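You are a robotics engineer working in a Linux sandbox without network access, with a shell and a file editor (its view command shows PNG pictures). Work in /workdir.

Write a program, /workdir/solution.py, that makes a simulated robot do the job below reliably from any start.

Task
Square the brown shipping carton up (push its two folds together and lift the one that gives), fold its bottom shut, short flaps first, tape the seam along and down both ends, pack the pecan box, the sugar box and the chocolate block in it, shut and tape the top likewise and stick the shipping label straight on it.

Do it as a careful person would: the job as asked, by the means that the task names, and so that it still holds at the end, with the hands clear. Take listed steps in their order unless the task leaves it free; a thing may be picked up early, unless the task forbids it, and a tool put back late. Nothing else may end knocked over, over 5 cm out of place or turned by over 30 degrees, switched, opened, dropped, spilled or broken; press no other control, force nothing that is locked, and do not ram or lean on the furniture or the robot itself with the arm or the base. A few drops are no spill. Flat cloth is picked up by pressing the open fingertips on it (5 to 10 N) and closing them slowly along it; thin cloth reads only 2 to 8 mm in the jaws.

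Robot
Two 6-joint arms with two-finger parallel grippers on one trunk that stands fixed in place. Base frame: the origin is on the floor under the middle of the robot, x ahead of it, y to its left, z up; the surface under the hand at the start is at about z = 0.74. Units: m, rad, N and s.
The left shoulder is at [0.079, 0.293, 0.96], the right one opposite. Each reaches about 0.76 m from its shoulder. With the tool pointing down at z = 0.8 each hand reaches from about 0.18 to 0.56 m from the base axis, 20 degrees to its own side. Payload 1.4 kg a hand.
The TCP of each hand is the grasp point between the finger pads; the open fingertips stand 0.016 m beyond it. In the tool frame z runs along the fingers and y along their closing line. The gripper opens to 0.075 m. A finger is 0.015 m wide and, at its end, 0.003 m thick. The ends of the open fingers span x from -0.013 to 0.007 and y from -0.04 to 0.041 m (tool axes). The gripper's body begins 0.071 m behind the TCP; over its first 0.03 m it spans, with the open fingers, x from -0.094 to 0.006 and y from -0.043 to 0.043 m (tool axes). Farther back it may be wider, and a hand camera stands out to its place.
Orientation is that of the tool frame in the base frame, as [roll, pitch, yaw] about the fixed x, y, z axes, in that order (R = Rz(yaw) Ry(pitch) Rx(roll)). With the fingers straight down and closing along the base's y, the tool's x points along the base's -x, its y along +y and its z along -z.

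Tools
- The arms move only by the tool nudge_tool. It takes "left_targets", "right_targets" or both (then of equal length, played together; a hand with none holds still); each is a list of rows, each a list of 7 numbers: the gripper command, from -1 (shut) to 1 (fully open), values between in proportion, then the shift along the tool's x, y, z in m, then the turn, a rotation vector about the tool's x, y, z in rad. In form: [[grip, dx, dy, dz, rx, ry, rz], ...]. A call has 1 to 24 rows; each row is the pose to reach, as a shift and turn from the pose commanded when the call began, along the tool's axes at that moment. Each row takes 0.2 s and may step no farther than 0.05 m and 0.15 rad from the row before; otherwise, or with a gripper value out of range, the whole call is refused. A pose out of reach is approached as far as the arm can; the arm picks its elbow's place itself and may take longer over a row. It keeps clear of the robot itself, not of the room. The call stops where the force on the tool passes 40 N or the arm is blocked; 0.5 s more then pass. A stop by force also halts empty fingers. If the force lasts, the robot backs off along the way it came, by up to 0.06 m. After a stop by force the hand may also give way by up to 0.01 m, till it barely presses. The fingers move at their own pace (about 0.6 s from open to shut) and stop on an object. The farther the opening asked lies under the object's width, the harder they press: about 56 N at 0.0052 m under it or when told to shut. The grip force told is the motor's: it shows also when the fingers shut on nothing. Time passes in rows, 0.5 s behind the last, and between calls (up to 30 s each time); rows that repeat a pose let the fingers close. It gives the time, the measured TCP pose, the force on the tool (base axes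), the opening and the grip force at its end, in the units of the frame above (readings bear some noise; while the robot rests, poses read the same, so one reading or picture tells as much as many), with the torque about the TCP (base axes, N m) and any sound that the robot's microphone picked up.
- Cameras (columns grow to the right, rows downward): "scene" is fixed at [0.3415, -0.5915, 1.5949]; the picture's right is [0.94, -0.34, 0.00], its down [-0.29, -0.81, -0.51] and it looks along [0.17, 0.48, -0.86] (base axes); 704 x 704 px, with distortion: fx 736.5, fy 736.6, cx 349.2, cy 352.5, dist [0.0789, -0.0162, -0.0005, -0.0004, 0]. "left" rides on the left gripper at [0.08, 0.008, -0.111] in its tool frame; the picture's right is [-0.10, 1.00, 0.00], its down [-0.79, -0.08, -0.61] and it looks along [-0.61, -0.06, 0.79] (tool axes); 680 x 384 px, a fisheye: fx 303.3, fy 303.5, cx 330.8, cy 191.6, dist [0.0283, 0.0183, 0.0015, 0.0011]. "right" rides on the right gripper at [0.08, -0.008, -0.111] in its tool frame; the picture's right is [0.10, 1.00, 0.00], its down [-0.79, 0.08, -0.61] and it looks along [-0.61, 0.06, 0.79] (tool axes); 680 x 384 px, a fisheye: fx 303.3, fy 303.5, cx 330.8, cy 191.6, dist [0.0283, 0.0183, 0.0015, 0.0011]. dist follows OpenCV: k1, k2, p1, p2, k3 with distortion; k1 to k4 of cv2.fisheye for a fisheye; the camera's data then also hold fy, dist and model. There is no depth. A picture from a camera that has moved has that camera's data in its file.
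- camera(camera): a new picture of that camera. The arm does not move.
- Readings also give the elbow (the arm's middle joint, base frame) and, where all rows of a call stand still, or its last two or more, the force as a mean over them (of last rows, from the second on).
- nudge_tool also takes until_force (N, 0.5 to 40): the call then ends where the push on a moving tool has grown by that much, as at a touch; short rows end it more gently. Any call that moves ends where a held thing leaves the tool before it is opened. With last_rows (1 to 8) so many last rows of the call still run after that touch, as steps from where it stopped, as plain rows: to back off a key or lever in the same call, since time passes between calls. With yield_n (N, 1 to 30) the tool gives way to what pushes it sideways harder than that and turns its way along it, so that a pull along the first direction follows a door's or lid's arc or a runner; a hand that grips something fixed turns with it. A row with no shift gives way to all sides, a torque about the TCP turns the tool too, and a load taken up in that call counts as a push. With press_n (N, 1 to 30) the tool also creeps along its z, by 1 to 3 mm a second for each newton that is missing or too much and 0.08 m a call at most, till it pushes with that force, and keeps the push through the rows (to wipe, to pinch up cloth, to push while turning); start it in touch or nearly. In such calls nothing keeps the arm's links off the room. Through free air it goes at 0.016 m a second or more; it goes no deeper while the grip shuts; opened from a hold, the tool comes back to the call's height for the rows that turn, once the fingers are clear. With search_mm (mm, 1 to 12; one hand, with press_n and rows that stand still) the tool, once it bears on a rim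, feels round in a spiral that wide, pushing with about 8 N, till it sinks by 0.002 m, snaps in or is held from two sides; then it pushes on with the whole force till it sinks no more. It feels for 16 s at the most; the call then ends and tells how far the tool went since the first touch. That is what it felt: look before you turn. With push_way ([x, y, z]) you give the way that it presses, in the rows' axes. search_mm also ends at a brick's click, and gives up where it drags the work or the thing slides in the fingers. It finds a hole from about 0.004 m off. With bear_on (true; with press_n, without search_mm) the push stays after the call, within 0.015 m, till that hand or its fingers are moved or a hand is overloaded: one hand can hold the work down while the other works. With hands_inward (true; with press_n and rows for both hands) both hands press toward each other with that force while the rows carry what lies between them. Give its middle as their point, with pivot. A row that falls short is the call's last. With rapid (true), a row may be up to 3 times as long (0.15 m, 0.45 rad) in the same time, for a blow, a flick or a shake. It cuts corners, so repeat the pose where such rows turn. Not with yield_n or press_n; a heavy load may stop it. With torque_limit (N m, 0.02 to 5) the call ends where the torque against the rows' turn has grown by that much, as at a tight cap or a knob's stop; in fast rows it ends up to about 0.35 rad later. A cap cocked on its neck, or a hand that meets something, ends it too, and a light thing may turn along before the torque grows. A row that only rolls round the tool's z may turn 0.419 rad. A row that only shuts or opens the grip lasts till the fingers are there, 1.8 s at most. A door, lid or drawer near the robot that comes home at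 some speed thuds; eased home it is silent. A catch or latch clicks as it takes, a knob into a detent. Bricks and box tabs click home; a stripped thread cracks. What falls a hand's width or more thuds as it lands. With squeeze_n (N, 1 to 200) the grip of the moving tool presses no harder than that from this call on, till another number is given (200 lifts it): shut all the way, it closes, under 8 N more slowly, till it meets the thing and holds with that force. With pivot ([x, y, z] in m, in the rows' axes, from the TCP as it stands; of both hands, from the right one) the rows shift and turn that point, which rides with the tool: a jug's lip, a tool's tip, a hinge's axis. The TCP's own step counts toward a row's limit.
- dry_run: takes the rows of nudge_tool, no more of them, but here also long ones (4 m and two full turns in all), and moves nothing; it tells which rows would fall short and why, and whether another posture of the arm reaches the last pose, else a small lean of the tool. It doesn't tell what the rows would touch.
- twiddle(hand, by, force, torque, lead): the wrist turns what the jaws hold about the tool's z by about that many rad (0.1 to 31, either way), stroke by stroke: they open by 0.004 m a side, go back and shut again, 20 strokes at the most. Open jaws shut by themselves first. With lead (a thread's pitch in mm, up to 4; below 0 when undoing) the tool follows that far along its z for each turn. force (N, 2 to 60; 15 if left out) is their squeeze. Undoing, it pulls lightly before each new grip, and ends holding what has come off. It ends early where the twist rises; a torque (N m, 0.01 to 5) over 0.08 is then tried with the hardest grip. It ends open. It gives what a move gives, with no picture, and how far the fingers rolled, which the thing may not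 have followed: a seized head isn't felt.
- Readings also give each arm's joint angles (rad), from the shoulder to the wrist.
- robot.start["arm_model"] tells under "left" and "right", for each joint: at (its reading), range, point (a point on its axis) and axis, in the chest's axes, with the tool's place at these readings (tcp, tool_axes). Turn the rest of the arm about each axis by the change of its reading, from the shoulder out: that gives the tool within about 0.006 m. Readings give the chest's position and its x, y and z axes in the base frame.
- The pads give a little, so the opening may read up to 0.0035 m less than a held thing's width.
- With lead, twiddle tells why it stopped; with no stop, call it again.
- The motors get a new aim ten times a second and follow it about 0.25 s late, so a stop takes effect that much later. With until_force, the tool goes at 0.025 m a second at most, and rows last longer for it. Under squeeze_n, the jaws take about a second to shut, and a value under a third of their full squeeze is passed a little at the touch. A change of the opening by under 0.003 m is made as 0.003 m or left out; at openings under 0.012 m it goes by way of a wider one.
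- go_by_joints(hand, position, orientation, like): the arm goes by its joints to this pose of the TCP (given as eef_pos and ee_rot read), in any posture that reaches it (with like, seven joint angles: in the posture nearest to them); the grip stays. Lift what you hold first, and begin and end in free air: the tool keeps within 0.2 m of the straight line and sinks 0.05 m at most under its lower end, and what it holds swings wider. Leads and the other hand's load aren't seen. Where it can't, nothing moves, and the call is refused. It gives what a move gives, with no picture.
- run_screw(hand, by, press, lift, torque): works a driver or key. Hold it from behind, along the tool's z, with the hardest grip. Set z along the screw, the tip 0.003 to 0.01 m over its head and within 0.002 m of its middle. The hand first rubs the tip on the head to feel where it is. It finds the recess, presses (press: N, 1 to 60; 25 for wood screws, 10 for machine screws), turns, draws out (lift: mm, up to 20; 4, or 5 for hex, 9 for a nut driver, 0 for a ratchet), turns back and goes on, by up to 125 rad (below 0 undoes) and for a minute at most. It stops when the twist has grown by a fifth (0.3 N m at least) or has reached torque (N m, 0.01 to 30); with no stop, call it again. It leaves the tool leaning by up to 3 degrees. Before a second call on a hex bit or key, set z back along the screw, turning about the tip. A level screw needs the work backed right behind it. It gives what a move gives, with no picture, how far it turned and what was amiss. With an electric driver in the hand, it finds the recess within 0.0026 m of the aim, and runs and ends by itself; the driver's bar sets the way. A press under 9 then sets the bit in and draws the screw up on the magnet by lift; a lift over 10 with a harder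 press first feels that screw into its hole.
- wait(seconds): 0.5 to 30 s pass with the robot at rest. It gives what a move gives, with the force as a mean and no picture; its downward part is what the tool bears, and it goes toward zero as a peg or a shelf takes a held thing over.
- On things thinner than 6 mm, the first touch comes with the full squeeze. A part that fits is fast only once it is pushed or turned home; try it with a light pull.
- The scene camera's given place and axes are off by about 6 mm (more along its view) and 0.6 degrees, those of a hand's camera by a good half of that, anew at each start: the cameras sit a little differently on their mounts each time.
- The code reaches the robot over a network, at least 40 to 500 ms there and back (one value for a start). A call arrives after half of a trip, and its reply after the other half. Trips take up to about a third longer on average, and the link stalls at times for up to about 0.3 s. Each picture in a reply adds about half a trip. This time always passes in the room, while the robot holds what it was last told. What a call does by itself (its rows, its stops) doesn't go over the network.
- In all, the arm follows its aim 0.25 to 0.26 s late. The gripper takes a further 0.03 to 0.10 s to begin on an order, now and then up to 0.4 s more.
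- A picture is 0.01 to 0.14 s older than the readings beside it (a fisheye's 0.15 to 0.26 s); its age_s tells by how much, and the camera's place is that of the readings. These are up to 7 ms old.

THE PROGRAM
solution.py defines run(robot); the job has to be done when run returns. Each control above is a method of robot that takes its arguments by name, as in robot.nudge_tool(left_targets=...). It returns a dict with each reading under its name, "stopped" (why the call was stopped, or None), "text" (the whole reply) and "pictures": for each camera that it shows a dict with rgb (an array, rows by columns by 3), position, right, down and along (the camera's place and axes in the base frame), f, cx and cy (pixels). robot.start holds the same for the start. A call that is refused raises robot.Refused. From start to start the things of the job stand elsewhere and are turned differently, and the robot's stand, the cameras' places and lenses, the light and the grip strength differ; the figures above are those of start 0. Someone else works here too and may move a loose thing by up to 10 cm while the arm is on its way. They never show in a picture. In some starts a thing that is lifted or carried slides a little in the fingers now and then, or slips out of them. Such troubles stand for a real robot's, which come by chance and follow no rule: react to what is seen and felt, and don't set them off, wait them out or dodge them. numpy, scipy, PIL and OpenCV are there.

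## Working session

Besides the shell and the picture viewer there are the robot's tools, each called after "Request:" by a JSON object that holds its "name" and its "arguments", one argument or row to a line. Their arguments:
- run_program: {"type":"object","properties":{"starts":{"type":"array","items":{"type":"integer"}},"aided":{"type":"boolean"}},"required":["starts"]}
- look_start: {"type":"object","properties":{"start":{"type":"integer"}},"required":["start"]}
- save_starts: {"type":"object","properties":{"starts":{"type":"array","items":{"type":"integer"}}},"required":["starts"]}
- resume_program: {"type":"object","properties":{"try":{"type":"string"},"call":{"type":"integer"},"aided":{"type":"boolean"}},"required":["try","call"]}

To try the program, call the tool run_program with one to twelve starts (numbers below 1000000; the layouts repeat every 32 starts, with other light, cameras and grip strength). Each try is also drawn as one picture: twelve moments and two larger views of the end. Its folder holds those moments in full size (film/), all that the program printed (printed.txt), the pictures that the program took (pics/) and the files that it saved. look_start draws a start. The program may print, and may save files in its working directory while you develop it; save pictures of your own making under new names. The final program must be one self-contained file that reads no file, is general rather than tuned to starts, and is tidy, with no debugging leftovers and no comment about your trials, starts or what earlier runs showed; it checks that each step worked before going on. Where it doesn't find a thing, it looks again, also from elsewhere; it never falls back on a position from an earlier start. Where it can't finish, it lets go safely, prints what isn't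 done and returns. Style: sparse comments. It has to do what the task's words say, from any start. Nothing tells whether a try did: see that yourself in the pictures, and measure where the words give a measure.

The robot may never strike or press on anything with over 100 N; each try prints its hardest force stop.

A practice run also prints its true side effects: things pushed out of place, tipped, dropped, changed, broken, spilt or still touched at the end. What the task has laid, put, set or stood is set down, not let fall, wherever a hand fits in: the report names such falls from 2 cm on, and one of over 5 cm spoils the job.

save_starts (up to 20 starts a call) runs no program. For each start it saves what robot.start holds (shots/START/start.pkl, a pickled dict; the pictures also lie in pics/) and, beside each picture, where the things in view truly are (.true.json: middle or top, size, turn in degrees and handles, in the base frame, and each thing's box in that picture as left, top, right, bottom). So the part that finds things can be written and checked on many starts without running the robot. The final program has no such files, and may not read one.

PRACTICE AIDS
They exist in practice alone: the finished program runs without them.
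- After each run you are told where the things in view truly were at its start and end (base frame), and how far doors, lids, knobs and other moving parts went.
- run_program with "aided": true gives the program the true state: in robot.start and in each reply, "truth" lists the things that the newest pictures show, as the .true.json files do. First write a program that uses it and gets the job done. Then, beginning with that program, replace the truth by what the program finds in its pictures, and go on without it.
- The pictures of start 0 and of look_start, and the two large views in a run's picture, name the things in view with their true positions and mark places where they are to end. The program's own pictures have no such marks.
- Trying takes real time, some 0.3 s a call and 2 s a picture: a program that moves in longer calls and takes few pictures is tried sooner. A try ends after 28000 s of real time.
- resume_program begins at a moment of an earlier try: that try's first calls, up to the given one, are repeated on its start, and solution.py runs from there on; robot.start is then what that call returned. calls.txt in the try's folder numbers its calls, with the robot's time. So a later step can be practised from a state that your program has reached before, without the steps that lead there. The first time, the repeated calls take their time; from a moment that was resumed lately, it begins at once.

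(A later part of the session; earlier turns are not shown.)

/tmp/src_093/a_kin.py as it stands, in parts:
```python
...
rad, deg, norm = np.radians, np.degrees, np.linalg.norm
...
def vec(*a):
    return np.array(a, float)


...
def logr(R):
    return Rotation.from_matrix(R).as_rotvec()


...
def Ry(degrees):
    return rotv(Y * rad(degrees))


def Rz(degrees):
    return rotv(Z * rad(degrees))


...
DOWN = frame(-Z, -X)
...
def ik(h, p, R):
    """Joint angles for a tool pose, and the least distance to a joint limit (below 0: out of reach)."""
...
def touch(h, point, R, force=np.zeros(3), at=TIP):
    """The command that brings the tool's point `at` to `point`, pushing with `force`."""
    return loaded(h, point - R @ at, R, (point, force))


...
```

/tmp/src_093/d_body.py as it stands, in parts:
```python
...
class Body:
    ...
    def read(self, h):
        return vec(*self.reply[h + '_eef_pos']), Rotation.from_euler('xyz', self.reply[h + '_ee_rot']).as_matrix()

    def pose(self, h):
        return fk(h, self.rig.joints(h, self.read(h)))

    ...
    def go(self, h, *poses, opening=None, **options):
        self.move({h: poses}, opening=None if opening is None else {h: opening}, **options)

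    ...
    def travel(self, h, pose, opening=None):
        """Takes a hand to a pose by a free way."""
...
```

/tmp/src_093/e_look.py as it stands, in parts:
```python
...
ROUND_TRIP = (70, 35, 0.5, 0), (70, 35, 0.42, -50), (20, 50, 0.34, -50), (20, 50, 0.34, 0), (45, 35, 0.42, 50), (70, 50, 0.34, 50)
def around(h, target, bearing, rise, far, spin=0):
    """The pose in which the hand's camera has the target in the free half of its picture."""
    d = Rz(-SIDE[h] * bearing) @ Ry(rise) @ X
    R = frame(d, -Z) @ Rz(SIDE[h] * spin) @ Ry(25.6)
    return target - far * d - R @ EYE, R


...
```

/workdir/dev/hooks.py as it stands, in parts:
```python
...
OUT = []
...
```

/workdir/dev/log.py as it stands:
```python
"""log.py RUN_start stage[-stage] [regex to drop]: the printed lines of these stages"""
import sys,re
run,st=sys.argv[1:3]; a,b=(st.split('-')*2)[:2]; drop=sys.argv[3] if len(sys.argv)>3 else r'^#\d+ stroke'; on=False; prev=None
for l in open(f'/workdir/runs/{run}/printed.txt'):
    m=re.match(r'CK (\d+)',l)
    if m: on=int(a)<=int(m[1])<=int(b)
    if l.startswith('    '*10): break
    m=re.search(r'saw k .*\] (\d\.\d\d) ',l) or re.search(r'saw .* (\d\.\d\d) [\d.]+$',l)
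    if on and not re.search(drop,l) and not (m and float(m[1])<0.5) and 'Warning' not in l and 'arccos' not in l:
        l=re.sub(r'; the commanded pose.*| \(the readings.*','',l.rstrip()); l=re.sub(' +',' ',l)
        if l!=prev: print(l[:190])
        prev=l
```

```bash
cd /workdir; python3 dev/log.py 093_start0 9-10; echo; python3 dev/log.py 093_start1 9-11
```

```text
CK 9 call 410 time 644 real 1265
#417 saw k (409 -39 9) sk2 [3 2 1 2] 0.86 1.9 | c(399 -32 797) y9 th87 fb90 lb90 rb90
#419 poked l(377 22 847) F[ 1 -2 -6] r(395 -104 850) F[ 0 2 -5]
#425 saw k (407 -40 9) sk2 [50 50 0 1] 0.85 3.0 | c(399 -32 797) y9 th87 lb90 lt51 rb90 rt52
#430 saw k (409 -38 10) sk3 [50 51 0 2] 0.81 1.9 | c(399 -32 797) y9 th87 lb90 lt51 rb90 rt52
#435 tucked 153 141 l(411 43 820) F[-1 5 -4] r(425 -123 817) F[ 1 -3 -4]
#441 saw k (407 -39 9) sk2 [90 90 0 1] 0.85 3.0 | c(399 -32 797) y9 th87 lb90 lt92 rb90 rt81
CK 10 call 441 time 704 real 1355
#446 saw k (408 -37 9) sk2 [90 90 2 1] 0.77 2.7 | c(399 -32 797) y9 th87 fb90 lb90 lt92 rb90 rt81
#449 lugged l(427 -81 898) F[ 1 0 -1] r(290 -244 984) F[0 0 1]
#457 saw k (445 -1 66) sk3 [90 90 3 1] 0.88 3.1 | c(438 6 797) y66 th87 fb90 lb90 lt92 rt81
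CK 10swivelled call 457 time 725 real 1391
#462 saw k (444 -1 65) sk3 [90 90 3 0] 0.83 3.0 | c(438 6 797) y66 th87 bb90 lt92 rt81
#465 down l(407 92 849) F[ 0 -2 -3] r(352 -41 846) F[ 8 11 -28]
a long flap does not go down
#465 handling:1007 fold_long:1366 fold:1360
#477 saw k (451 7 66) sk3 [90 90 55 55] 0.72 2.7 | c(442 15 797) y66 th87 bb90 ft7 lt91 rt91
#477 saw k (450 7 66) sk3 [90 90 54 2] 0.80 3.1 | c(442 15 797) y66 th87 bb90 ft7 lt91 rt91
#477 saw k (450 7 66) sk3 [90 90 9 2] 0.91 3.1 | c(442 15 797) y66 th87 bb90 ft7 lt91 rt91
shut and tape the top: a long flap is not folded
#477 work:2013 seal:1716 fold_long:1374
CK 10swivelled call 484 time 764 real 1461
#489 saw k (450 6 66) sk3 [90 90 11 1] 0.86 3.2 | c(442 15 797) y66 th87 ft7 lt91 rt91
#492 down l(407 94 847) F[ 0 0 -2] r(378 4 852) F[ 2 2 -15]
#496 down l(394 65 851) F[ 0 -2 -14] r(380 3 852) F[ 2 2 -13]
#503 saw k (451 7 66) sk3 [90 90 59 53] 0.92 2.9 | c(442 15 797) y66 th87 bt53 ft53 lt90 rt90
CK 10held call 503 time 813 real 1549
#506 saw tape gu (522 -390 75) e(6 -5 -1) 0.89 2.3
#509 saw tape gu (523 -389 75) e(7 -4 -1) 0.90 0.9
#513 gripped tape gun 0.0218 l(333 210 984) F[0 0 1] r(525 -444 755) F[ 0 0 -1]
#517 in hand [ 0. -0.002 0.001 0.781] 0.937 0.252
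#522 saw k (449 7 66) sk3 [90 90 59 52] 0.89 1.5 | c(442 15 797) y66 th87 bt53 ft53 lb90 lt90 rb90 rt90
#523 spanned l(421 25 853) F[ 1 -1 -16] r(608 -47 1076) F[0 0 4]
#525 sighted [ 0.008 -0.001 0.006] [0.006] 0.887 0.2
#570 saw k (450 8 66) sk3 [90 90 91 90] 0.96 2.7 | c(443 14 797) y66 th87 bt90 ft90 lt90 rb90 rt90
#570 taped [16 16 17 18 18 13 12 13 12 13 14 16 17 18 18 19 11 13 13 13 15 15]

CK 9 call 393 time 691 real 1378
#400 saw k (392 -39 7) sk2 [ 1 -1 1 1] 0.82 1.9 | c(400 -39 797) y7 th87 fb90 lb90 rb90
#402 poked l(365 20 846) F[ 0 0 -5] r(377 -103 851) F[ 1 1 -7]
#408 saw k (391 -41 7) sk2 [50 50 1 -1] 0.87 3.0 | c(400 -39 797) y7 th87 fb90 lb90 lt50 rb90 rt52
#413 saw k (392 -39 8) sk3 [50 51 0 0] 0.88 2.0 | c(400 -39 797) y7 th87 fb90 lb90 lt50 rb90 rt52
#418 tucked 147 158 l(393 42 819) F[ 0 4 -5] r(423 -119 824) F[ 1 -5 -5]
#424 saw k (392 -40 7) sk2 [90 90 1 -1] 0.85 3.0 | c(400 -39 797) y7 th87 lt81 rb90 rt81
CK 10 call 424 time 756 real 1484
#429 saw k (391 -39 7) sk2 [90 90 2 -1] 0.85 2.7 | c(400 -39 797) y7 th87 fb90 lb90 lt81 rb90 rt81
#432 lugged l(426 -80 895) F[ 1 0 -1] r(275 -245 984) F[0 0 1]
#440 saw k (443 -3 66) sk3 [90 90 3 1] 0.88 2.8 | c(452 -2 797) y66 th87 fb90 lb90 lt81 rb90 rt81
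CK 10swivelled call 440 time 777 real 1528
#445 saw k (442 -3 65) sk3 [90 90 3 0] 0.81 2.9 | c(452 -2 797) y66 th87 lt81 rt81
#449 down l(406 98 846) F[-1 -3 -3] r(358 -38 846) F[ 7 8 -24]
a long flap does not go down
#449 handling:1007 fold_long:1366 fold:1360
#461 saw k (454 13 68) sk1 [90 90 55 57] 0.74 2.8 | c(462 16 797) y69 th89 fb90 lt81 rt81
#461 saw k (453 14 68) sk1 [90 90 55 1] 0.78 3.2 | c(462 16 797) y69 th89 fb90 lt81 rt81
#461 saw k (453 14 68) sk1 [90 90 6 1] 0.84 3.2 | c(462 16 797) y69 th89 fb90 lt81 rt81
shut and tape the top: a long flap is not folded
#461 work:2013 seal:1716 fold_long:1374
CK 10swivelled call 468 time 823 real 1609
#473 saw k (454 15 68) sk1 [90 90 6 1] 0.60 3.7 | c(462 16 797) y69 th89 fb90 lt81 rt81
stopped in row 5 (right hand): the force on the tool passed its limit at 40 N
#477 handling:1007 fold_long:1366 fold:1357 move:2080 move:768
#489 saw k (455 18 69) sk0 [90 90 55 56] 0.60 3.0 | c(465 21 797) y70 th90 ft6 lt81 rt81
#489 saw k (455 18 70) sk1 [90 90 53 1] 0.64 3.0 | c(465 21 797) y70 th90 ft6 lt81 rt81
#489 saw k (455 18 70) sk1 [90 90 9 1] 0.67 3.0 | c(465 21 797) y70 th90 ft6 lt81 rt81
shut and tape the top: a long flap is not folded
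#489 work:2013 seal:1716 fold_long:1374
CK 10swivelled call 496 time 866 real 1687
#501 saw k (456 18 70) sk1 [90 90 10 1] 0.60 3.5 | c(465 21 797) y70 th90 ft6 lt81 rt81
#501 saw k (456 19 70) sk1 [90 90 10 1] 0.61 3.5 | c(465 21 797) y70 th90 ft6 lt81 rt81
#505 down l(406 104 846) F[ 1 -1 -2] r(378 5 851) F[ 3 3 -17]
#509 down l(399 72 849) F[ 0 -2 -13] r(379 6 852) F[ 3 4 -15]
#516 saw k (457 21 71) sk0 [90 90 58 53] 0.69 3.0 | c(466 24 797) y71 th90 bt53 ft53 lt88 rt88
#516 saw k (457 21 71) sk0 [90 90 58 -1] 0.59 3.4 | c(466 24 797) y71 th90 bt53 ft53 lt88 rt88
#516 saw k (457 21 71) sk0 [90 90 -3 -1] 0.53 3.4 | c(466 24 797) y71 th90 bt53 ft53 lt88 rt88
CK 10held call 516 time 918 real 1774
#519 saw tape gu (498 -404 75) e(-14 1 0) 0.89 2.2
#522 saw tape gu (499 -400 75) e(-13 5 0) 0.93 0.9
#526 gripped tape gun 0.0218 l(338 221 980) F[0 2 3] r(504 -451 752) F[-1 -2 2]
#530 in hand [ 0.004 -0.002 0.001 -0.37 ] 0.921 0.252
#535 saw k (456 22 71) sk0 [90 90 58 53] 0.55 1.9 | c(466 24 797) y71 th90 bt53 ft53 lb90 lt88 rt88
#535 saw k (456 22 71) sk0 [90 90 58 53] 0.57 2.0 | c(466 24 797) y71 th90 bt53 ft53 lb90 lt88 rt88
#536 spanned l(420 28 850) F[ 1 1 -14] r(618 -15 1083) F[ 1 -1 2]
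#538 sighted [0.004 0.002 0. ] [0.006] 0.02 0.067
#583 saw k (456 22 71) sk0 [90 90 91 92] 0.76 3.2 | c(466 24 797) y71 th90 bt90 fb90 ft90 lt90 rb90 rt90
#583 taped [16 17 17 18 18 13 14 13 11 18 18 17 17 18 19 19 12 13 13 12 20 20]
CK 11 call 583 time 1036 real 2004
#586 saw label (558 216 0) e(-10 6 0) 0.99 0.8
#588 saw label (559 211 0) e(-9 1 0) 0.83 0.3
#588 nip (30, 0, 1) 0.01
#593 saw label (556 210 0) e(-12 0 0) 0.90 0.8
#603 label (0 0) 0.0 0.00 0.6 true (254 -58 -38) y13.3 t0 [0.814, 0.816]
stick the label on: the label has not come onto the carton
#603 work:2013 label:1968
#614 saw label (557 217 1) e(-11 7 1) 0.93 0.2
#616 saw label (559 211 0) e(-9 1 0) 0.88 0.3
#616 nip (30, 0, 1) 0.01
#620 saw label (554 211 0) e(-14 1 0) 0.65 0.3
#630 label (12 -9) -3.5 0.71 0.5 true (14 -12 11) y-3.5 t0 [0.855, 0.874]
#633 label (11 -8) -3.4 0.64 0.5 true (14 -12 11) y-3.5 t0 [0.855, 0.874]
#636 label (0 -4) -1.3 0.65 0.5 true (9 -12 11) y-3.8 t0 [0.855, 0.874]
CK 11laid call 636 time 1112 real 2138
#657 label (2 -4) -2.9 1.00 0.8 true (10 -9 2) y-3.8 t0 [0.855, 0.856]
```

```bash
cd /workdir; python3 dev/log.py 093_start9 9-12
```

```text
CK 9 call 404 time 747 real 1394
#411 saw k (404 -40 9) sk2 [4 5 1 1] 0.85 2.0 | c(396 -41 797) y8 th87 lb90
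#413 poked l(372 22 845) F[ 0 -1 -5] r(390 -101 850) F[ 0 0 -5]
#419 saw k (402 -41 9) sk2 [50 51 0 1] 0.86 2.9 | c(396 -41 797) y8 th87 lb90 lt49 rt58
#424 saw k (403 -42 9) sk1 [50 51 0 2] 0.82 2.4 | c(396 -41 797) y8 th87 lb90 lt49 rt58
#429 tucked 158 142 l(407 41 822) F[-1 5 -4] r(422 -123 817) F[ 1 -3 -4]
#435 saw k (403 -41 9) sk2 [90 90 0 1] 0.87 3.0 | c(396 -41 797) y8 th87 lb90 lt92 rt90
CK 10 call 435 time 814 real 1499
#440 saw k (403 -39 9) sk2 [90 90 -1 0] 0.83 2.6 | c(396 -41 797) y8 th87 fb90 lb90 lt92 rt90
#443 lugged l(426 -92 897) F[ 1 0 -1] r(287 -245 984) F[-1 -1 1]
#451 saw k (446 -14 65) sk4 [90 90 1 0] 0.81 2.9 | c(440 -15 797) y65 th87 bb90 fb90 lb90 lt89 rt81
CK 10swivelled call 451 time 838 real 1545
#456 saw k (446 -14 65) sk4 [90 90 0 -1] 0.74 3.3 | c(440 -15 797) y65 th87 bb90 lt89 rt81
#459 down l(403 73 848) F[ 2 -2 -5] r(368 -31 850) F[ 5 6 -20]
#463 down l(394 49 855) F[ 0 -4 -16] r(368 -30 850) F[ 5 6 -18]
#470 saw k (447 -15 65) sk4 [90 90 54 54] 0.82 2.9 | c(441 -15 797) y65 th87 bb90 bt53 ft53 lt90 rt90
CK 10held call 470 time 892 real 1647
#473 saw tape gu (493 -433 73) e(8 3 0) 0.90 1.2
#476 saw tape gu (497 -429 74) e(12 7 1) 0.90 0.9
#480 gripped tape gun 0.0218 l(328 188 983) F[0 1 1] r(500 -486 755) F[ 0 0 -1]
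#484 in hand [-0.003 0.001 0. 1.713] 0.982 0.228
#489 saw k (443 -12 66) sk4 [91 91 54 52] 0.83 2.2 | c(441 -15 797) y65 th87 bb90 bt53 ft53 lb90 lt90 rt90
#490 spanned l(421 0 856) F[ 1 -1 -15] r(605 -71 1074) F[1 0 4]
#492 sighted [ 0.009 -0.002 0.008] [0.009] 0.87 0.2
#542 saw k (447 -15 65) sk3 [90 90 92 90] 0.86 2.7 | c(441 -15 797) y65 th87 bb90 bt90 ft90 lt90 rt90
#542 taped [10 10 11 12 12 10 11 12 12 21 -1 10 11 11 12 11 12 13 12 13 22 -1]
shut and tape the top: the tape does not cover the seam
#542 work:2013 seal:1727
CK 10held call 549 time 1029 real 1887
#552 saw tape gu (492 -430 73) e(9 3 0) 0.83 1.4
#555 saw tape gu (496 -426 73) e(13 7 0) 0.92 0.9
#559 gripped tape gun 0.0218 l(313 214 1032) F[-1 0 2] r(497 -483 756) F[ 0 0 -1]
#563 in hand [-0.004 -0. 0. 1.608] 0.983 0.236
#568 saw k (449 -14 66) sk4 [91 91 55 55] 0.70 2.2 | c(441 -15 797) y65 th87 bb90 bt90 ft90 lt90 rt90
#569 spanned l(407 9 856) F[ 4 -2 -20] r(605 -71 1075) F[1 0 4]
#571 sighted [0.011 0.001 0.007] [0.009] 0.868 0.2
#621 saw k (448 -15 65) sk3 [90 90 92 90] 0.87 2.7 | c(441 -15 797) y65 th87 bb90 bt90 ft90 lt90 rt90
#621 taped [11 11 11 12 12 11 11 12 12 21 -1 10 11 11 11 12 11 12 12 12 21 -1]
shut and tape the top: the tape does not cover the seam
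#621 work:2013 seal:1727
CK 10held call 628 time 1166 real 2143
#631 saw tape gu (492 -430 73) e(8 3 0) 0.88 1.4
#634 saw tape gu (496 -426 73) e(12 7 0) 0.90 1.1
#638 gripped tape gun 0.0218 l(316 215 1033) F[-1 0 2] r(497 -482 754) F[ 0 0 -1]
#642 in hand [-0.002 0.001 -0. 1.789] 0.964 0.22
#647 saw k (448 -14 66) sk4 [91 91 56 55] 0.70 2.2 | c(441 -15 797) y65 th87 bb90 bt90 ft90 lt90 rt90
#648 spanned l(408 9 856) F[ 4 -2 -19] r(606 -71 1077) F[1 0 4]
#650 sighted [0.009 0.001 0.006] [0.007] 0.905 0.2
#695 saw k (448 -15 65) sk3 [90 90 92 90] 0.85 2.7 | c(441 -16 797) y65 th87 bb90 bt90 ft90 lt90 rt90
#695 taped [11 11 11 12 12 10 11 11 12 21 20 10 11 11 11 12 13 12 12 12 21 22]
CK 11 call 695 time 1286 real 2417
#698 saw label (523 215 0) e(5 5 0) 0.97 0.2
#700 saw label (524 212 0) e(6 2 0) 0.89 0.3
#700 nip (30, 0, -1) 0.01
#704 saw label (517 214 0) e(-1 4 0) 0.84 0.6
#714 label (0 -3) 1.4 0.80 0.5 true (1 -4 12) y0.3 t1 [0.855, 0.874]
CK 11laid call 714 time 1318 real 2472
stick the label on: stopped in row 6 (right hand): the force on the tool passed its limit at 42 N
#722 work:2013 label:1978 press_label:1954 go:771 move:2080 move:768
stick the label on: the label is not to be seen
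#741 work:2013 label:1959 take_label:1910 find:929
stick the label on: the label is not to be seen
#760 work:2013 label:1959 take_label:1910 find:929
stick the label on: the label is not to be seen
#779 work:2013 label:1959 take_label:1910 find:929
Not done: stick the label on; put the tape gun back
```

```bash
cd /workdir; cat dev/pic.py; ls runs/093_start9 runs/093_start9/film | head -40; ls runs/093_start9/pics | tail -70 | tr '\n' ' '; grep -n "^#5[0-3][0-9] stroke" runs/093_start9/printed.txt | cut -c1-120 | tail -32
```

```text
"""pic.py run cols width call[l|r|s][@x0,y0,x1,y1] ... : montage of the pictures at or just before these calls"""
exec(open('/workdir/dev/lib.py').read())
S,_=shots(sys.argv[1]); ims=[]
if len(sys.argv)==2: print(' '.join('%d%s'%(s.n,s.name[0]) for s in S))
for a in sys.argv[4:]:
    a,*crop=a.split('@'); s=min((s for s in S if s.name[0]==a[-1]),key=lambda s:abs(s.n-int(a[:-1]))); im=np.array(Image.open(s.f).convert('RGB'))
    if crop: x0,y0,x1,y1=map(int,crop[0].split(',')); im=im[y0:y1,x0:x1].copy()
    w=int(sys.argv[3]); im=cv2.resize(im,(w,w*im.shape[0]//im.shape[1]),interpolation=cv2.INTER_CUBIC if w>im.shape[1] else cv2.INTER_AREA)
    cv2.putText(im,'%d%s'%(s.n,s.name[0]),(3,14),0,0.5,(255,255,0)); ims.append(im)
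if ims: save(ims,int(sys.argv[2]))
runs/093_start9:
calls.txt
ck_0.pkl
ck_1.pkl
ck_10.pkl
ck_10held.pkl
ck_10swivelled.pkl
ck_11.pkl
ck_11laid.pkl
ck_2.pkl
ck_3.pkl
ck_4.pkl
ck_4held.pkl
ck_4swivelled.pkl
ck_5.pkl
ck_6.pkl
ck_7.pkl
ck_8.pkl
ck_9.pkl
film
film.png
pics
printed.txt
shots.pkl
solution.py

runs/093_start9/film:
00_0s.png
01_137s.png
02_444s.png
03_643s.png
04_783s.png
05_892s.png
06_1156s.png
07_1301s.png
08_1362s.png
09_1382s.png
10_1406s.png
11_1423s.png
689_left.json 689_left.png 733_scene.json 733_scene.png 734_left.json 734_left.png 735_right.json 735_right.png 737_scene.json 737_scene.png 738_left.json 738_left.png 740_left.json 740_left.png 743_left.json 743_left.png 744_scene.json 744_scene.png 753_right.json 753_right.png 754_scene.json 754_scene.png 771_scene.json 771_scene.png 772_left.json 772_left.png 774_scene.json 774_scene.png 775_left.json 775_left.png 777_scene.json 777_scene.png 778_left.json 778_left.png 780_scene.json 780_scene.png 781_left.json 781_left.png 790_scene.json 790_scene.png 791_left.json 791_left.png 793_scene.json 793_scene.png 794_left.json 794_left.png 796_scene.json 796_scene.png 797_left.json 797_left.png 799_scene.json 799_scene.png 800_left.json 800_left.png 809_scene.json 809_scene.png 810_left.json 810_left.png 812_scene.json 812_scene.png 813_left.json 813_left.png 815_scene.json 815_scene.png 816_left.json 816_left.png 818_scene.json 818_scene.png 819_left.json 819_left.png 188:#500 stroke [-0.126  0.022 85.     0.3    0.7  ] e (1 4 -2) F [-1.1 -0.1 -0. ] 
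189:#501 stroke [-0.103  0.02  85.     0.7    0.5  ] e (-2 9 -3) F [-0.5  0.   0.6] 
190:#502 stroke [-0.103  0.014 85.     0.6   -2.   ] e (-9 12 -10) F [ 0.3 -0.  -0.7] 
191:#503 stroke [-0.103  0.014 85.     0.6   -6.   ] e (-6 10 -11) F [ 0.6 -0.  -5. ] rip
192:#504 stroke [-0.09   0.014 85.     0.6   -6.   ] e (-1 -1 -11) F [ 0.8 -0.  -6. ] 
193:#508 stroke [-0.07   0.014 75.128  0.7   -6.   ] e (2 -4 -11) F [-0.1  0.4 -5.2] rip
194:#509 stroke [-0.036  0.014 68.503  0.7   -6.   ] e (0 -4 -11) F [-0.3  0.4 -5.1] rip
195:#510 stroke [-0.002  0.014 61.877  0.7   -6.   ] e (1 -4 -10) F [-1.6  1.1 -3.8] rip
196:#511 stroke [ 0.032  0.014 55.251  0.7   -6.   ] e (2 -4 -10) F [-2.2  1.6 -3.5] rip
197:#512 stroke [ 0.066  0.014 48.626  0.7   -6.   ] e (-1 -1 -9) F [-0.9  1.  -4.2] rip
198:#513 stroke [ 0.1    0.014 42.     0.7   -6.   ] e (0 -2 -9) F [-0.1  0.6 -4.9] rip
199:#514 stroke [ 0.11   0.014 40.     0.7   -1.   ] e (4 2 -10) F [-1.2  1.1  1. ] 
200:#515 stroke [ 0.136  0.014 40.     0.7   -0.3  ] e (4 0 -5) F [-1.   0.7  0.7] 
201:#516 stroke [ 0.134 -0.012 40.     0.5   -0.7  ] e (1 0 -4) F [-0.4  0.4  0. ] 
202:#517 stroke [ 0.126 -0.012 40.    -2.    -0.6  ] e (-3 -8 0) F [ 0.9 -2.1 -1. ] 
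203:#518 stroke [ 0.126 -0.012 40.    -6.    -0.6  ] e (0 -17 13) F [ 1.  -5.8 -2.4] rip
204:#519 stroke [ 0.126 -0.03  40.    -6.    -0.6  ] e (-19 -59 35) F [ 1.5 -2.  -4.1] snap, rip
205:#520 stroke [ 0.126 -0.05  40.    -6.    -0.6  ] e (4 -73 55) F [ 0.6 -0.4 -6.3] rip
206:#521 stroke [ 0.122 -0.05  45.    -4.    -0.5  ] e (15 -67 55) F [-0.3  1.6 -5.6] 
207:#522 stroke [ 0.122 -0.05  50.    -4.    -0.5  ] e (16 -67 55) F [ 0.2  0.8 -5.7] 
208:#523 stroke [ 0.122 -0.05  55.    -4.    -0.5  ] e (17 -69 55) F [-2.8  2.6 -3.4] 
209:#524 stroke [ 0.122 -0.05  60.    -4.    -0.5  ] e (18 -68 55) F [-1.5  1.2 -4.1] 
210:#525 stroke [ 0.122 -0.05  65.    -4.    -0.5  ] e (22 -71 54) F [-0.5  0.6 -4.6] 
211:#526 stroke [ 0.122 -0.05  70.    -4.    -0.5  ] e (25 -75 55) F [-0.9  0.7 -4. ] 
212:#527 stroke [ 0.122 -0.05  75.    -4.    -0.5  ] e (28 -78 54) F [ 0.4  0.1 -5.2] 
213:#528 stroke [ 0.146 -0.05  75.     0.     0.   ] e (43 -36 54) F [-2.5  1.3 -3.9] 
214:#529 stroke [ 0.166 -0.04  75.     0.     0.   ] e (-13 12 -15) F [-2.1  0.2  2.3] snap
215:#530 stroke [ 0.166  0.05  75.     0.     0.   ] e (-5 6 -8) F [-1.8  0.1  1.7] 
```

```bash
cd /workdir; python3 dev/pic.py 093_start9; python3 dev/pic.py 093_start9 3 520 542s@230,150,530,400 695s@230,150,530,400 714s@230,150,530,400 714r 733s@230,150,530,400 790s@230,150,530,400
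```

```text
3s 4l 5r 7l 9l 11l 13l 15l 17l 19l 21l 24r 26r 28r 30r 32r 34r 36r 38r 42s 43l 44r 49s 50l 51r 57s 58l 59r 63s 64l 65r 93s 94l 95r 105s 106l 107r 120s 121l 122r 125s 126l 127r 137s 138l 139r 143s 144l 145r 151s 152l 153r 156s 157l 158r 167s 168l 169r 172s 173l 174r 183s 184l 185r 188s 189l 190r 202s 203l 204r 206s 207r 210r 221s 222r 224r 232r 235s 236l 237r 240l 283s 284l 285r 289s 290l 291r 297s 298l 299r 302s 303l 304r 314s 315l 316r 318s 319l 322l 327l 330s 331l 332r 336l 340l 343s 344l 345r 347s 348r 351r 356r 360s 361l 362r 366r 370r 373s 374l 375r 377s 378l 381l 386l 389s 390l 391r 395l 399l 402s 403l 404r 409s 410l 411r 417s 418l 419r 422s 423l 424r 433s 434l 435r 438s 439l 440r 449s 450l 451r 454s 455l 456r 468s 469l 470r 472s 473r 476r 484r 487s 488l 489r 492l 540s 541l 542r 551s 552r 555r 563r 566s 567l 568r 571l 619s 620l 621r 630s 631r 634r 642r 645s 646l 647r 650l 693s 694l 695r 697s 698l 700l 703l 704s 713r 714s 731s 732l 734s 735l 737s 738l 740s 741l 750s 751l 753s 754l 756s 757l 759s 760l 769s 770l 772s 773l 775s 776l 778s 779l
```

View /tmp/a.png

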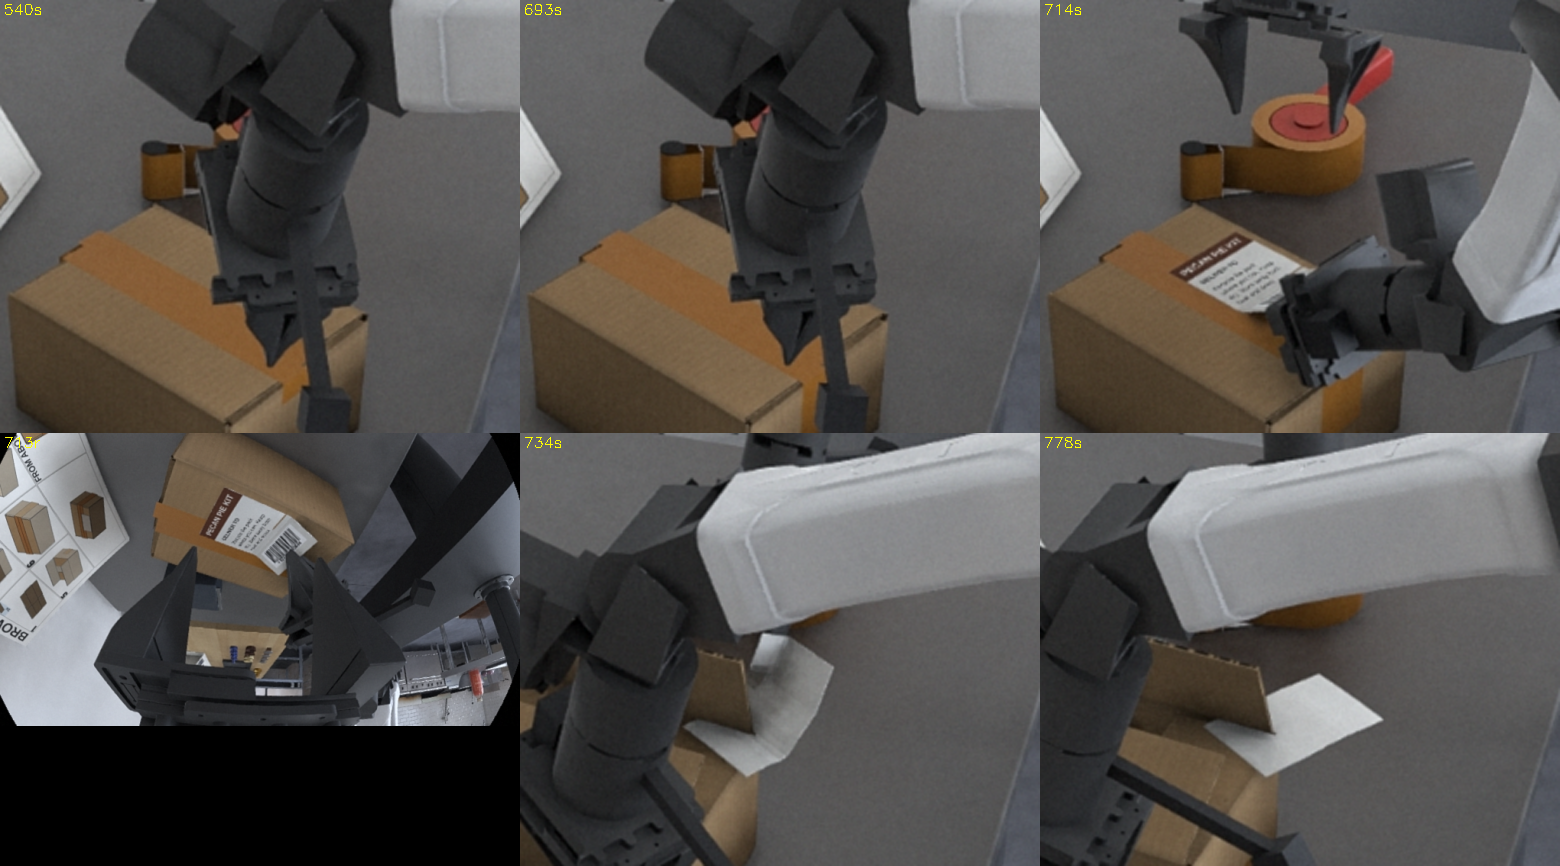

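```bash
cd /workdir; python3 dev/log.py 093_start22 11-12; echo; python3 dev/log.py 093_start2 12;  echo; python3 dev/log.py 093_start8 2-3 | head -30; grep -n "" runs/093_start9/calls.txt | sed -n '716,724p' | cut -c1-250
```

```text
CK 11 call 574 time 947 real 1871
#577 saw label (570 151 15) e(-6 -3 0) 0.98 0.3
#579 saw label (570 149 15) e(-6 -5 0) 0.89 0.3
#579 nip (30, 0, 1) 0.01
#584 saw label (560 146 15) e(-16 -8 0) 0.69 0.3
stick the label on: stopped in row 1 (left hand): the force on the tool passed its limit at 40 N
#587 work:2013 label:1959 take_label:1929 jaws:774 go:771 move:2080 move:768
#597 saw label (569 151 14) e(-7 -3 -1) 1.00 0.2
#599 saw label (570 149 15) e(-6 -5 0) 0.89 0.3
#599 nip (30, 0, 1) 0.01
#603 saw label (561 149 15) e(-15 -5 0) 0.60 0.3
#606 saw label (569 151 15) e(-7 -3 0) 0.89 0.1
#606 saw label (582 157 21) e(6 3 6) 0.75 0.1
#606 saw label (583 150 -3) e(7 -4 -18) 0.60 0.1
#609 saw label (569 149 15) e(-7 -5 0) 0.93 0.1
#612 saw label (569 151 15) e(-7 -3 0) 1.00 0.0
#612 saw label (566 152 8) e(-10 -2 -7) 1.00 0.0
#615 saw label (569 150 15) e(-7 -4 0) 1.00 0.4
#617 saw label (570 149 15) e(-6 -5 0) 0.88 0.3
#617 nip (30, 0, 1) 0.01
#620 saw label (566 150 15) e(-10 -4 0) 0.97 0.3
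#630 label (25 22) -3.7 0.51 0.4 true (44 18 11) y-4.6 t2 [0.855, 0.874]
#633 label (-14 -15) 3.0 0.72 0.5 true (45 17 11) y-4.7 t0 [0.855, 0.874]
#636 label (-18 12) -3.5 0.68 0.5 true (44 17 12) y-4.6 t0 [0.855, 0.874]
#639 label (-10 -12) -0.2 0.72 0.5 true (45 18 12) y-4.7 t0 [0.855, 0.874]
#642 label (-6 -3) 0.3 0.65 0.5 true (45 17 12) y-4.7 t0 [0.855, 0.875]
CK 11laid call 643 time 1029 real 2042
#664 label (10 16) -0.9 1.00 0.8 true (54 22 2) y-3.7 t0 [0.855, 0.856]
CK 12 call 664 time 1103 real 2154
#667 saw tape gu (483 -429 75) e(-14 -6 1) 0.88 1.4
#670 saw tape gu (485 -422 74) e(-12 1 0) 0.93 0.9
#674 gripped tape gun 0.0219 l(331 161 984) F[ 1 -2 0] r(488 -480 756) F[ 0 0 -1]
#682 saw tape gu (516 -453 42) e(-10 -5 0) 0.88 1.3
#684 saw tape gu (516 -452 43) e(-10 -4 1) 0.74 0.9
#688 gripped tape gun 0.0219 l(331 161 984) F[ 1 -2 0] r(480 -509 755) F[ 0 0 -1]
#696 saw tape gu (578 -495 -12) e(-12 -13 -1) 0.79 1.5

CK 12 call 678 time 1176 real 2225
#681 saw tape gu (620 -307 74) e(-7 2 1) 0.87 2.7
#681 drag tape gun [-0.048 0.014 0. ] 0.011 0.086
#684 saw tape gu (622 -302 73) e(-5 7 0) 0.83 0.9
stopped in row 21 (right hand): the arm was blocked (hand on something outside)
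#685 bring_gun:1735 shift_gun:1552 drag:1532 go:771 move:2080 move:768
#691 saw tape gu (613 -302 66) e(-6 3 0) 0.89 2.7
#691 drag tape gun [-0.027 0.012 0. ] 0.011 0.08
#694 saw tape gu (614 -297 66) e(-5 8 0) 0.76 0.9
stopped in row 21 (right hand): the arm was blocked (hand on something outside)
#695 bring_gun:1735 shift_gun:1552 drag:1532 go:771 move:2080 move:768
#701 saw tape gu (629 -312 70) e(-7 3 0) 0.84 2.6
#701 drag tape gun [-0.047 0.017 0. ] 0.011 0.082
#704 saw tape gu (630 -308 70) e(-6 7 0) 0.73 1.0
stopped in row 22 (right hand): the arm was blocked (hand on something outside)
#705 bring_gun:1735 shift_gun:1552 drag:1532 go:771 move:2080 move:768
#711 saw tape gu (636 -317 74) e(-7 2 0) 0.87 2.5
#711 drag tape gun [-0.067 0.019 0. ] 0.011 0.082
#714 saw tape gu (638 -314 75) e(-5 5 1) 0.82 1.4
stopped in row 18 (right hand): the force on the tool passed its limit at 40 N
#715 bring_gun:1735 shift_gun:1552 drag:1532 go:771 move:2080 move:768
#721 saw tape gu (640 -320 75) e(-7 2 0) 0.87 2.6
#721 drag tape gun [-0.097 0.026 0. ] 0.01 0.084
#724 saw tape gu (642 -317 76) e(-5 5 1) 0.78 1.5
stopped in row 18 (right hand): the force on the tool passed its limit at 40 N
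#725 bring_gun:1735 shift_gun:1552 drag:1532 go:771 move:2080 move:768
#731 saw tape gu (643 -321 76) e(-7 2 1) 0.87 2.6
#731 drag tape gun [-0.097 0.025 0. ] 0.01 0.086
#734 saw tape gu (645 -318 76) e(-5 5 1) 0.85 1.4
stopped in row 24 (right hand): the arm was blocked (hand on something outside)
#735 bring_gun:1735 shift_gun:1552 drag:1532 go:771 move:2080 move:768
#741 saw tape gu (612 -301 68) e(-6 2 1) 0.86 2.7
#741 drag tape gun [-0.028 0.011 0. ] 0.011 0.08
#745 saw tape gu (613 -297 67) e(-5 6 0) 0.86 0.8
stopped in row 21 (right hand): the arm was blocked (hand on something outside)
#746 bring_gun:1735 shift_gun:1552 drag:1532 go:771 move:2080 move:768
put the tape gun back: the tape gun is not back in its place
#749 work:2013 <lambda>:2005 bring_gun:1740
#759 saw tape gu (615 -304 69) e(-7 2 1) 0.88 2.6
#759 drag tape gun [-0.028 0.011 0. ] 0.011 0.083
#762 saw tape gu (616 -298 68) e(-6 8 0) 0.71 1.0
stopped in row 21 (right hand): the arm was blocked (hand on something outside)
#763 bring_gun:1735 shift_gun:1552 drag:1532 go:771 move:2080 move:768
#769 saw tape gu (628 -313 73) e(-8 2 1) 0.87 2.4
#769 drag tape gun [-0.067 0.021 0. ] 0.011 0.084
#773 saw tape gu (631 -309 73) e(-5 6 1) 0.83 1.0
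stopped in row 22 (right hand): the arm was blocked (hand on something outside)
#774 bring_gun:1735 shift_gun:1552 drag:1532 go:771 move:2080 move:768
#780 saw tape gu (623 -311 71) e(-6 1 0) 0.86 2.8
#780 drag tape gun [-0.047 0.016 0. ] 0.011 0.085
#784 saw tape gu (625 -305 71) e(-4 7 0) 0.84 0.9
stopped in row 21 (right hand): the arm was blocked (hand on something outside)
#785 bring_gun:1735 shift_gun:1552 drag:1532 go:771 move:2080 move:768
#791 saw tape gu (614 -302 62) e(-6 2 0) 0.89 2.8
#795 saw tape gu (619 -303 62) e(-1 1 0) 0.94 1.0
#799 gripped tape gun 0.0218 l(309 228 1034) F[0 0 0] r(610 -361 759) F[ 1 1 -2]
#808 saw tape gu (613 -300 57) e(-3 2 1) 0.87 2.9
#811 saw tape gu (613 -300 57) e(-3 2 1) 0.95 0.9
#815 gripped tape gun 0.0218 l(309 228 1034) F[0 0 0] r(598 -354 755) F[ 1 0 -1]
#823 saw tape gu (614 -300 57) e(-4 3 0) 0.90 2.8
#825 saw tape gu (615 -301 57) e(-3 2 0) 0.95 0.9
#829 gripped tape gun 0.0218 l(309 228 1034) F[0 0 0] r(601 -355 757) F[ 1 0 -2]
#837 saw tape gu (616 -302 58) e(-5 2 1) 0.89 2.9
#839 saw tape gu (619 -302 58) e(-2 2 1) 0.96 0.9
#843 gripped tape gun 0.0218 l(309 228 1034) F[0 0 0] r(605 -356 753) F[ 1 0 -1]
put the tape gun back: the tape gun is not back in its place
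#848 work:2013 <lambda>:2005 bring_gun:1740
#858 saw tape gu (618 -304 59) e(-6 2 1) 0.91 3.0
#861 saw tape gu (622 -304 58) e(-2 2 0) 0.97 1.2
#865 gripped tape gun 0.0218 l(301 241 1060) F[0 0 0] r(609 -358 755) F[ 1 0 -1]
#873 saw tape gu (613 -301 53) e(-4 3 0) 0.89 2.8
#875 saw tape gu (612 -302 54) e(-5 2 1) 0.83 1.2
#879 gripped tape gun 0.0218 l(301 241 1060) F[0 0 0] r(586 -364 755) F[ 0 0 -1]
#887 saw tape gu (553 -272 12) e(-3 -3 1) 0.86 2.8

CK 2 call 109 time 198 real 387
#114 saw k (437 -46 6) sk-6 [ 2 2 1 -2] 0.95 2.5 | c(439 -47 823) y5 th83
#118 lugged l(497 -30 986) F[ 0 0 -1] r(321 -247 1010) F[0 0 1]
#126 saw k (416 -22 10) sk-12 [ 1 1 1 -4] 0.92 3.7 | c(418 -23 876) y9 th76 bb-4
CK 3 call 126 time 225 real 444
#132 saw k (417 -19 10) sk-13 [ 1 1 2 -3] 0.90 2.1 | c(418 -23 876) y9 th76 bb-4
#134 poked l(364 41 920) F[ 2 -1 -5] r(415 -93 915) F[ 0 1 -2]
#145 saw k (447 -69 51) sk-11 [ 2 13 3 -4] 0.56 3.5 | c(460 -44 876) y67 th61 bb-4
fold the bottom's short flaps: a short flap has not stayed down
#145 work:2013 fold_short:1347
#157 saw k (454 -58 56) sk-17 [ 2 12 1 -7] 0.59 3.4 | c(460 -44 876) y67 th61 bb-4
no flap came between the fingers
#159 handling:1007 swivel:1291 lug:1270
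#171 saw k (484 -51 68) sk-18 [ 2 10 3 -3] 0.89 3.6 | c(483 -55 876) y68 th70 bb-4
#171 saw k (484 -51 68) sk-18 [ 2 10 3 -3] 0.90 3.6 | c(483 -55 876) y68 th70 bb-4
#176 saw k (484 -52 69) sk-19 [ 2 9 3 -2] 0.88 2.8 | c(483 -55 876) y68 th70 bb-4
#179 lugged l(326 18 977) F[0 1 0] r(278 -236 1062) F[0 0 0]
#187 saw k (410 -35 10) sk-17 [ 2 7 1 -5] 0.92 3.7 | c(413 -38 876) y9 th71 bb-4
#193 saw k (413 -34 10) sk-18 [ 1 5 0 -5] 0.88 2.3 | c(413 -38 876) y9 th71 bb-4
#195 poked l(355 31 914) F[ 1 -1 -3] r(413 -106 917) F[ 0 1 -2]
#201 saw k (455 -46 66) sk-26 [ 3 2 3 -4] 0.94 3.8 | c(455 -50 876) y67 th60 bb-4
fold the bottom's short flaps: a short flap has not stayed down
#201 work:2013 fold_short:1347
#213 saw k (456 -47 67) sk-28 [ 2 2 2 -2] 0.90 3.0 | c(455 -50 876) y67 th60 bb-4
#216 lugged l(336 -20 976) F[0 1 1] r(234 -215 1091) F[ 0 0 -1]
#224 saw k (411 -25 10) sk-19 [ 3 1 2 -5] 0.93 3.8 | c(413 -28 876) y9 th70 bb-4
#230 saw k (414 -24 10) sk-19 [ 2 1 0 -5] 0.92 2.3 | c(413 -28 876) y9 th70 bb-4
#232 poked l(353 42 915) F[ 0 -1 -3] r(416 -95 915) F[ 0 1 -2]
#238 saw k (454 -44 65) sk-25 [ 2 2 3 -4] 0.94 3.8 | c(453 -47 876) y65 th62 bb-4
fold the bottom's short flaps: a short flap has not stayed down
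716:716 1322.9 s nudge_tool
717:717 1328.0 s nudge_tool
718:718 1333.0 s nudge_tool
719:719 1334.5 s nudge_tool
720:720 1338.0 s nudge_tool
721:721 1342.7 s nudge_tool
722:722 1344.7 s nudge_tool
723:723 1345.7 s nudge_tool
724:724 1346.7 s nudge_tool
```

```bash
cd /workdir; cat dev/build.py; ls dev; cat dev/b5.py | head -30; grep -h "^#[0-9]* push" runs/093_start10/printed.txt | head -18 | cut -c1-150;  grep -h "^#[0-9]* push" runs/093_start3/printed.txt | head -18 | cut -c1-150
```

```text
"""build.py final | [last=N] [peek=1,2] [loud=1,2] [strict=0] [from=RUN:ck] [body=file] [tail=N]"""
import sys,glob,base64
src=''.join(open(f).read() for f in sorted(glob.glob('/workdir/src/[a-x]_*.py')))
if sys.argv[1:]==['final']:
    src=''.join(l for l in src.splitlines(True) if not l.rstrip().endswith('# DEV'))
else:
    o=dict(a.split('=') for a in sys.argv[1:]); st=''
    if 'from' in o:
        run,ck=o['from'].split(':'); st=base64.b64encode(open(glob.glob(f'/workdir/runs/{run}*')[0]+f'/ck_{ck}.pkl','rb').read()).decode()
        import pickle; print('resume',glob.glob(f'/workdir/runs/{run}*')[0],'call',pickle.loads(base64.b64decode(st))['calls'])
    src+=open('/workdir/dev/hooks.py').read()
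    src+=f"\nSTATE={st!r}\nLAST={o.get('last',99)}\nSTRICT={o.get('strict',1)}\nTAIL={o.get('tail',1500)}\nPEEK=lambda i:i in [{o.get('peek','')}]\nLOUD=lambda i:i in [{o.get('loud',o.get('peek',''))}]\nBODY=None\n"
    if 'body' in o: src+=open(f"/workdir/dev/{o['body']}.py").read()
compile(src,'s','exec'); open('/workdir/solution.py','w').write(src)
aid.py
all.sh
b1.py
b2.py
b3.py
b4.py
b5.py
box.py
build.py
cam.py
e1.py
e10.py
e11.py
e12.py
e13.py
e14.py
e15.py
e16.py
e17.py
e18.py
e19.py
e2.py
e20.py
e21.py
e22.py
e23.py
e24.py
e25.py
e26.py
e27.py
e28.py
e3.py
e4.py
e5.py
e6.py
e7.py
e8.py
e9.py
ed.py
fake.py
gz.py
hooks.py
jumps.py
kin.py
layouts.pkl
lib.py
lib0.py
log.py
mk.py
mont.py
mot.py
off.py
pic.py
pk.py
plan.py
sim.py
tp.py
def BODY(job):
    job.survey(); job.stage = 1
    configs = [(2, 0.005), (1, 0.005), (3.5, 0.003), (0, 0.008), (2, 0.003)] * 2
    r = int(abs(job.first['c back wall']['centre'][0]) * 1e4) % 5; configs = configs[r:] + configs[:r]; R = []
    for down, step in configs:
        place = shifted(job.drag_flat(), 0.014); res = '-'
        try:
            for h, g in zip(SIDE, (0, PRISING)): job.travel(h, prise(h, place, 2, 0, 0, 0.03, 0.05), g)
            job.both(prise, (place, 2, 0, 0, 0.03, 0.018))
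            job.both(prise, (place, 2, 0, 5, 0.03), step=0.005); z0 = job.tip('right')[2]
            d = job.push_folds(prise, place, (2, 0, down, 0.03), (2, 2, down), (2, 8, down), step=step); z1 = job.tip('right')[2]
            for f in (14, 18, 22, 27):
                job.both(prise, (place, 7, f))
                job.shoot('scene'); k = true_carton(job.seen)
                if k and k[2] > 4: res = str(f); break
            res += '(%d,%d)' % (d * 1e3, (z1 - z0) * 1e3)
            job.both(prise, (place, 7, 8), (place, 2, 2), (place, 2, 0, 0, 0.016, 0.001), (place, 2, 0, 0, 0.016, 0.04))
        except Trouble as t: res += '!'; print(t); job.let_go()
        R.append('%s/%d:%s' % (down, step * 1e3, res))
    OUT[:] = [' '.join(R)]
#69 push (2, 8, 3) spare 6 lag [10, 22] l(317 164 738) F[  5  -7 -18] r(466 -193 741) F[-2  4 -1]
#70 push (8, 22) spare -1 lag [91, 90] l(321 163 740) F[ 10 -20 -17] r(461 -187 762) F[-6 17 -1]
#71 push (33, 18) spare 0 lag [64, 58] l(320 163 739) F[  8 -15 -17] r(453 -162 832) F[-4 13 -5]
#75 push (17, 15) spare -3 lag [48, 67] l(319 163 739) F[  7 -13 -16] r(455 -181 774) F[-4 11 -2]
#76 push (22, 18) spare -5 lag [65, 80] l(320 163 739) F[  8 -16 -17] r(453 -175 792) F[-5 14 -5]
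#77 push (30, 18) spare -4 lag [64, 79] l(320 163 739) F[  8 -16 -17] r(451 -167 812) F[-5 14 -5]
#78 push (38, 16) spare -2 lag [52, 69] l(319 164 739) F[  7 -14 -17] r(448 -157 831) F[-4 12 -5]
#79 push (45, 14) spare -2 lag [39, 58] l(318 163 738) F[  7 -12 -17] r(444 -144 847) F[-3 10 -6]
#80 push (48, 13) spare -10 lag [92, 58] l(334 154 747) F[  2 -10   6] r(448 -145 856) F[-3 10 -7]
#108 push (38, 16) spare -10 lag [36, 72] l(345 176 739) F[  4 -10  -9] r(463 -134 850) F[ -2  13 -10]
#109 push (45, 14) spare -12 lag [26, 60] l(345 176 738) F[ 4 -8 -9] r(459 -117 867) F[ -1  10 -11]
#110 push (48, 13) spare -25 lag [69, 60] l(358 169 753) F[  3 -10   1] r(461 -110 877) F[ -1   9 -13]
#111 push (55, 13) spare -60 lag [53, 56] l(369 157 761) F[ 2 -7  3] r(453 -69 897) F[  0   6 -13]
#112 push (65, 11.5) spare -114 lag [2, 36] l(385 134 787) F[-2  2  2] r(430 -37 894) F[ 0  1 -9]
#113 push (75, 10) spare -100 lag [4, 18] l(378 141 780) F[-2  4  3] r(415 -27 889) F[ 1  0 -5]
#114 push (85, 9) spare -82 lag [6, 9] l(373 148 773) F[-3  6  4] r(405 -16 884) F[ 1  1 -3]
#115 push (95, 8.5) spare -78 lag [9, 9] l(370 151 771) F[-5  9  4] r(394 9 882) F[ 1  0 -3]
#141 push (75, 10) spare -94 lag [3, 11] l(405 99 784) F[-2  2  3] r(419 -89 875) F[ 1  1 -2]
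#69 push (2, 8, 3) spare 5 lag [11, 17] l(346 168 738) F[  3  -7 -14] r(426 -210 744) F[-1  4 -1]
#70 push (8, 22) spare -2 lag [70, 78] l(347 165 739) F[  6 -20 -14] r(425 -203 764) F[-4 17 -1]
#71 push (33, 18) spare 0 lag [49, 54] l(347 166 739) F[  5 -16 -14] r(426 -179 830) F[-3 12 -4]
#75 push (17, 15) spare -5 lag [38, 58] l(346 166 739) F[  5 -13 -14] r(421 -195 776) F[-3 11  0]
#76 push (22, 18) spare -6 lag [51, 71] l(347 166 739) F[  5 -16 -14] r(421 -190 791) F[-3 14 -3]
#77 push (30, 18) spare -4 lag [50, 72] l(347 166 739) F[  5 -16 -14] r(421 -182 811) F[-3 14 -3]
#78 push (38, 16) spare -1 lag [40, 65] l(347 166 738) F[  5 -14 -14] r(421 -172 829) F[-3 13 -4]
#79 push (45, 14) spare -3 lag [31, 52] l(346 167 738) F[  4 -12 -14] r(419 -156 847) F[-2 11 -5]
#80 push (48, 13) spare -13 lag [75, 51] l(352 154 745) F[  3 -10   5] r(427 -151 862) F[-1  9 -8]
#81 push (55, 13) spare -55 lag [52, 42] l(373 112 763) F[ 1 -7  3] r(429 -140 876) F[-1  6 -8]
#82 push (65, 11.5) spare -103 lag [17, 6] l(390 61 784) F[ 0 -2  1] r(408 -140 867) F[-1  1 -1]
#83 push (75, 10) spare -93 lag [16, 4] l(394 30 784) F[ 1 -3  1] r(408 -160 871) F[0 1 0]
#84 push (85, 9) spare -81 lag [18, 6] l(400 -2 781) F[ 1 -3  0] r(413 -181 873) F[-1  1  1]
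#85 push (95, 8.5) spare -72 lag [18, 8] l(401 -19 778) F[ 1 -2  1] r(414 -179 877) F[ 0  1 -1]
```

```bash
cd /workdir; cat > dev/b6.py <<'E'
def BODY(job):
    job.stage = 1; h = 'left'; R = Rz(-40) @ Ry(-50) @ DOWN; P = vec(0.45, 0.05, 0.752)
    job.travel('right', around('right', vec(0.44, 0, 0.76), *ROUND_TRIP[0]), 0.075)
    job.travel(h, touch(h, P + 0.12 * Z, R), 0)
    def lag(): return norm(job.sent[h][0] - job.read(h)[0]) * 1e3, deg(norm(logr(job.sent[h][1] @ job.read(h)[1].T))), deg(np.abs(ik(h, *job.sent[h])[0] - ik(h, *job.read(h))[0]).max())
    for df, step, hold in ((24, 0.015, 0), (24, 0.005, 0), (8, 0.015, 0), (4, 0.015, 0), (2, 0.015, 0), (2, 0.003, 0), (4, 0.015, 6), (24, 0.04, 0)):
        job.go(h, touch(h, P + 0.02 * Z, R), touch(h, P, R)); last = None
        try:
            for f in np.arange(df, 24.1, df):
                t0 = job.reply['time']; pose = touch(h, P, R, -f * Z); a = job.sent[h]
                job.go(h, *[pose] * (1 + hold), step=step); last = (f, *np.round(lag()), job.reply[h + '_contact_force'][2])
            res = 'ok'
        except Trouble as t:
            res = '%s f=%d dt=%.1f want %d' % (str(t)[:62], f, job.reply['time'] - t0, norm(pose[0] - a[0]) * 1e3); print(job.reply['text'][:900])
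        OUT.append('%s/%d/%d %s %s' % (df, step * 1e3, hold, last and ' '.join('%d' % x for x in last), res))
        job.go(h, job.pose(h)); job.go(h, touch(h, P + 0.03 * Z, R))
BODY=BODY
E
python3 dev/build.py body=b6 tail=1500
```

```text
(no output)
```

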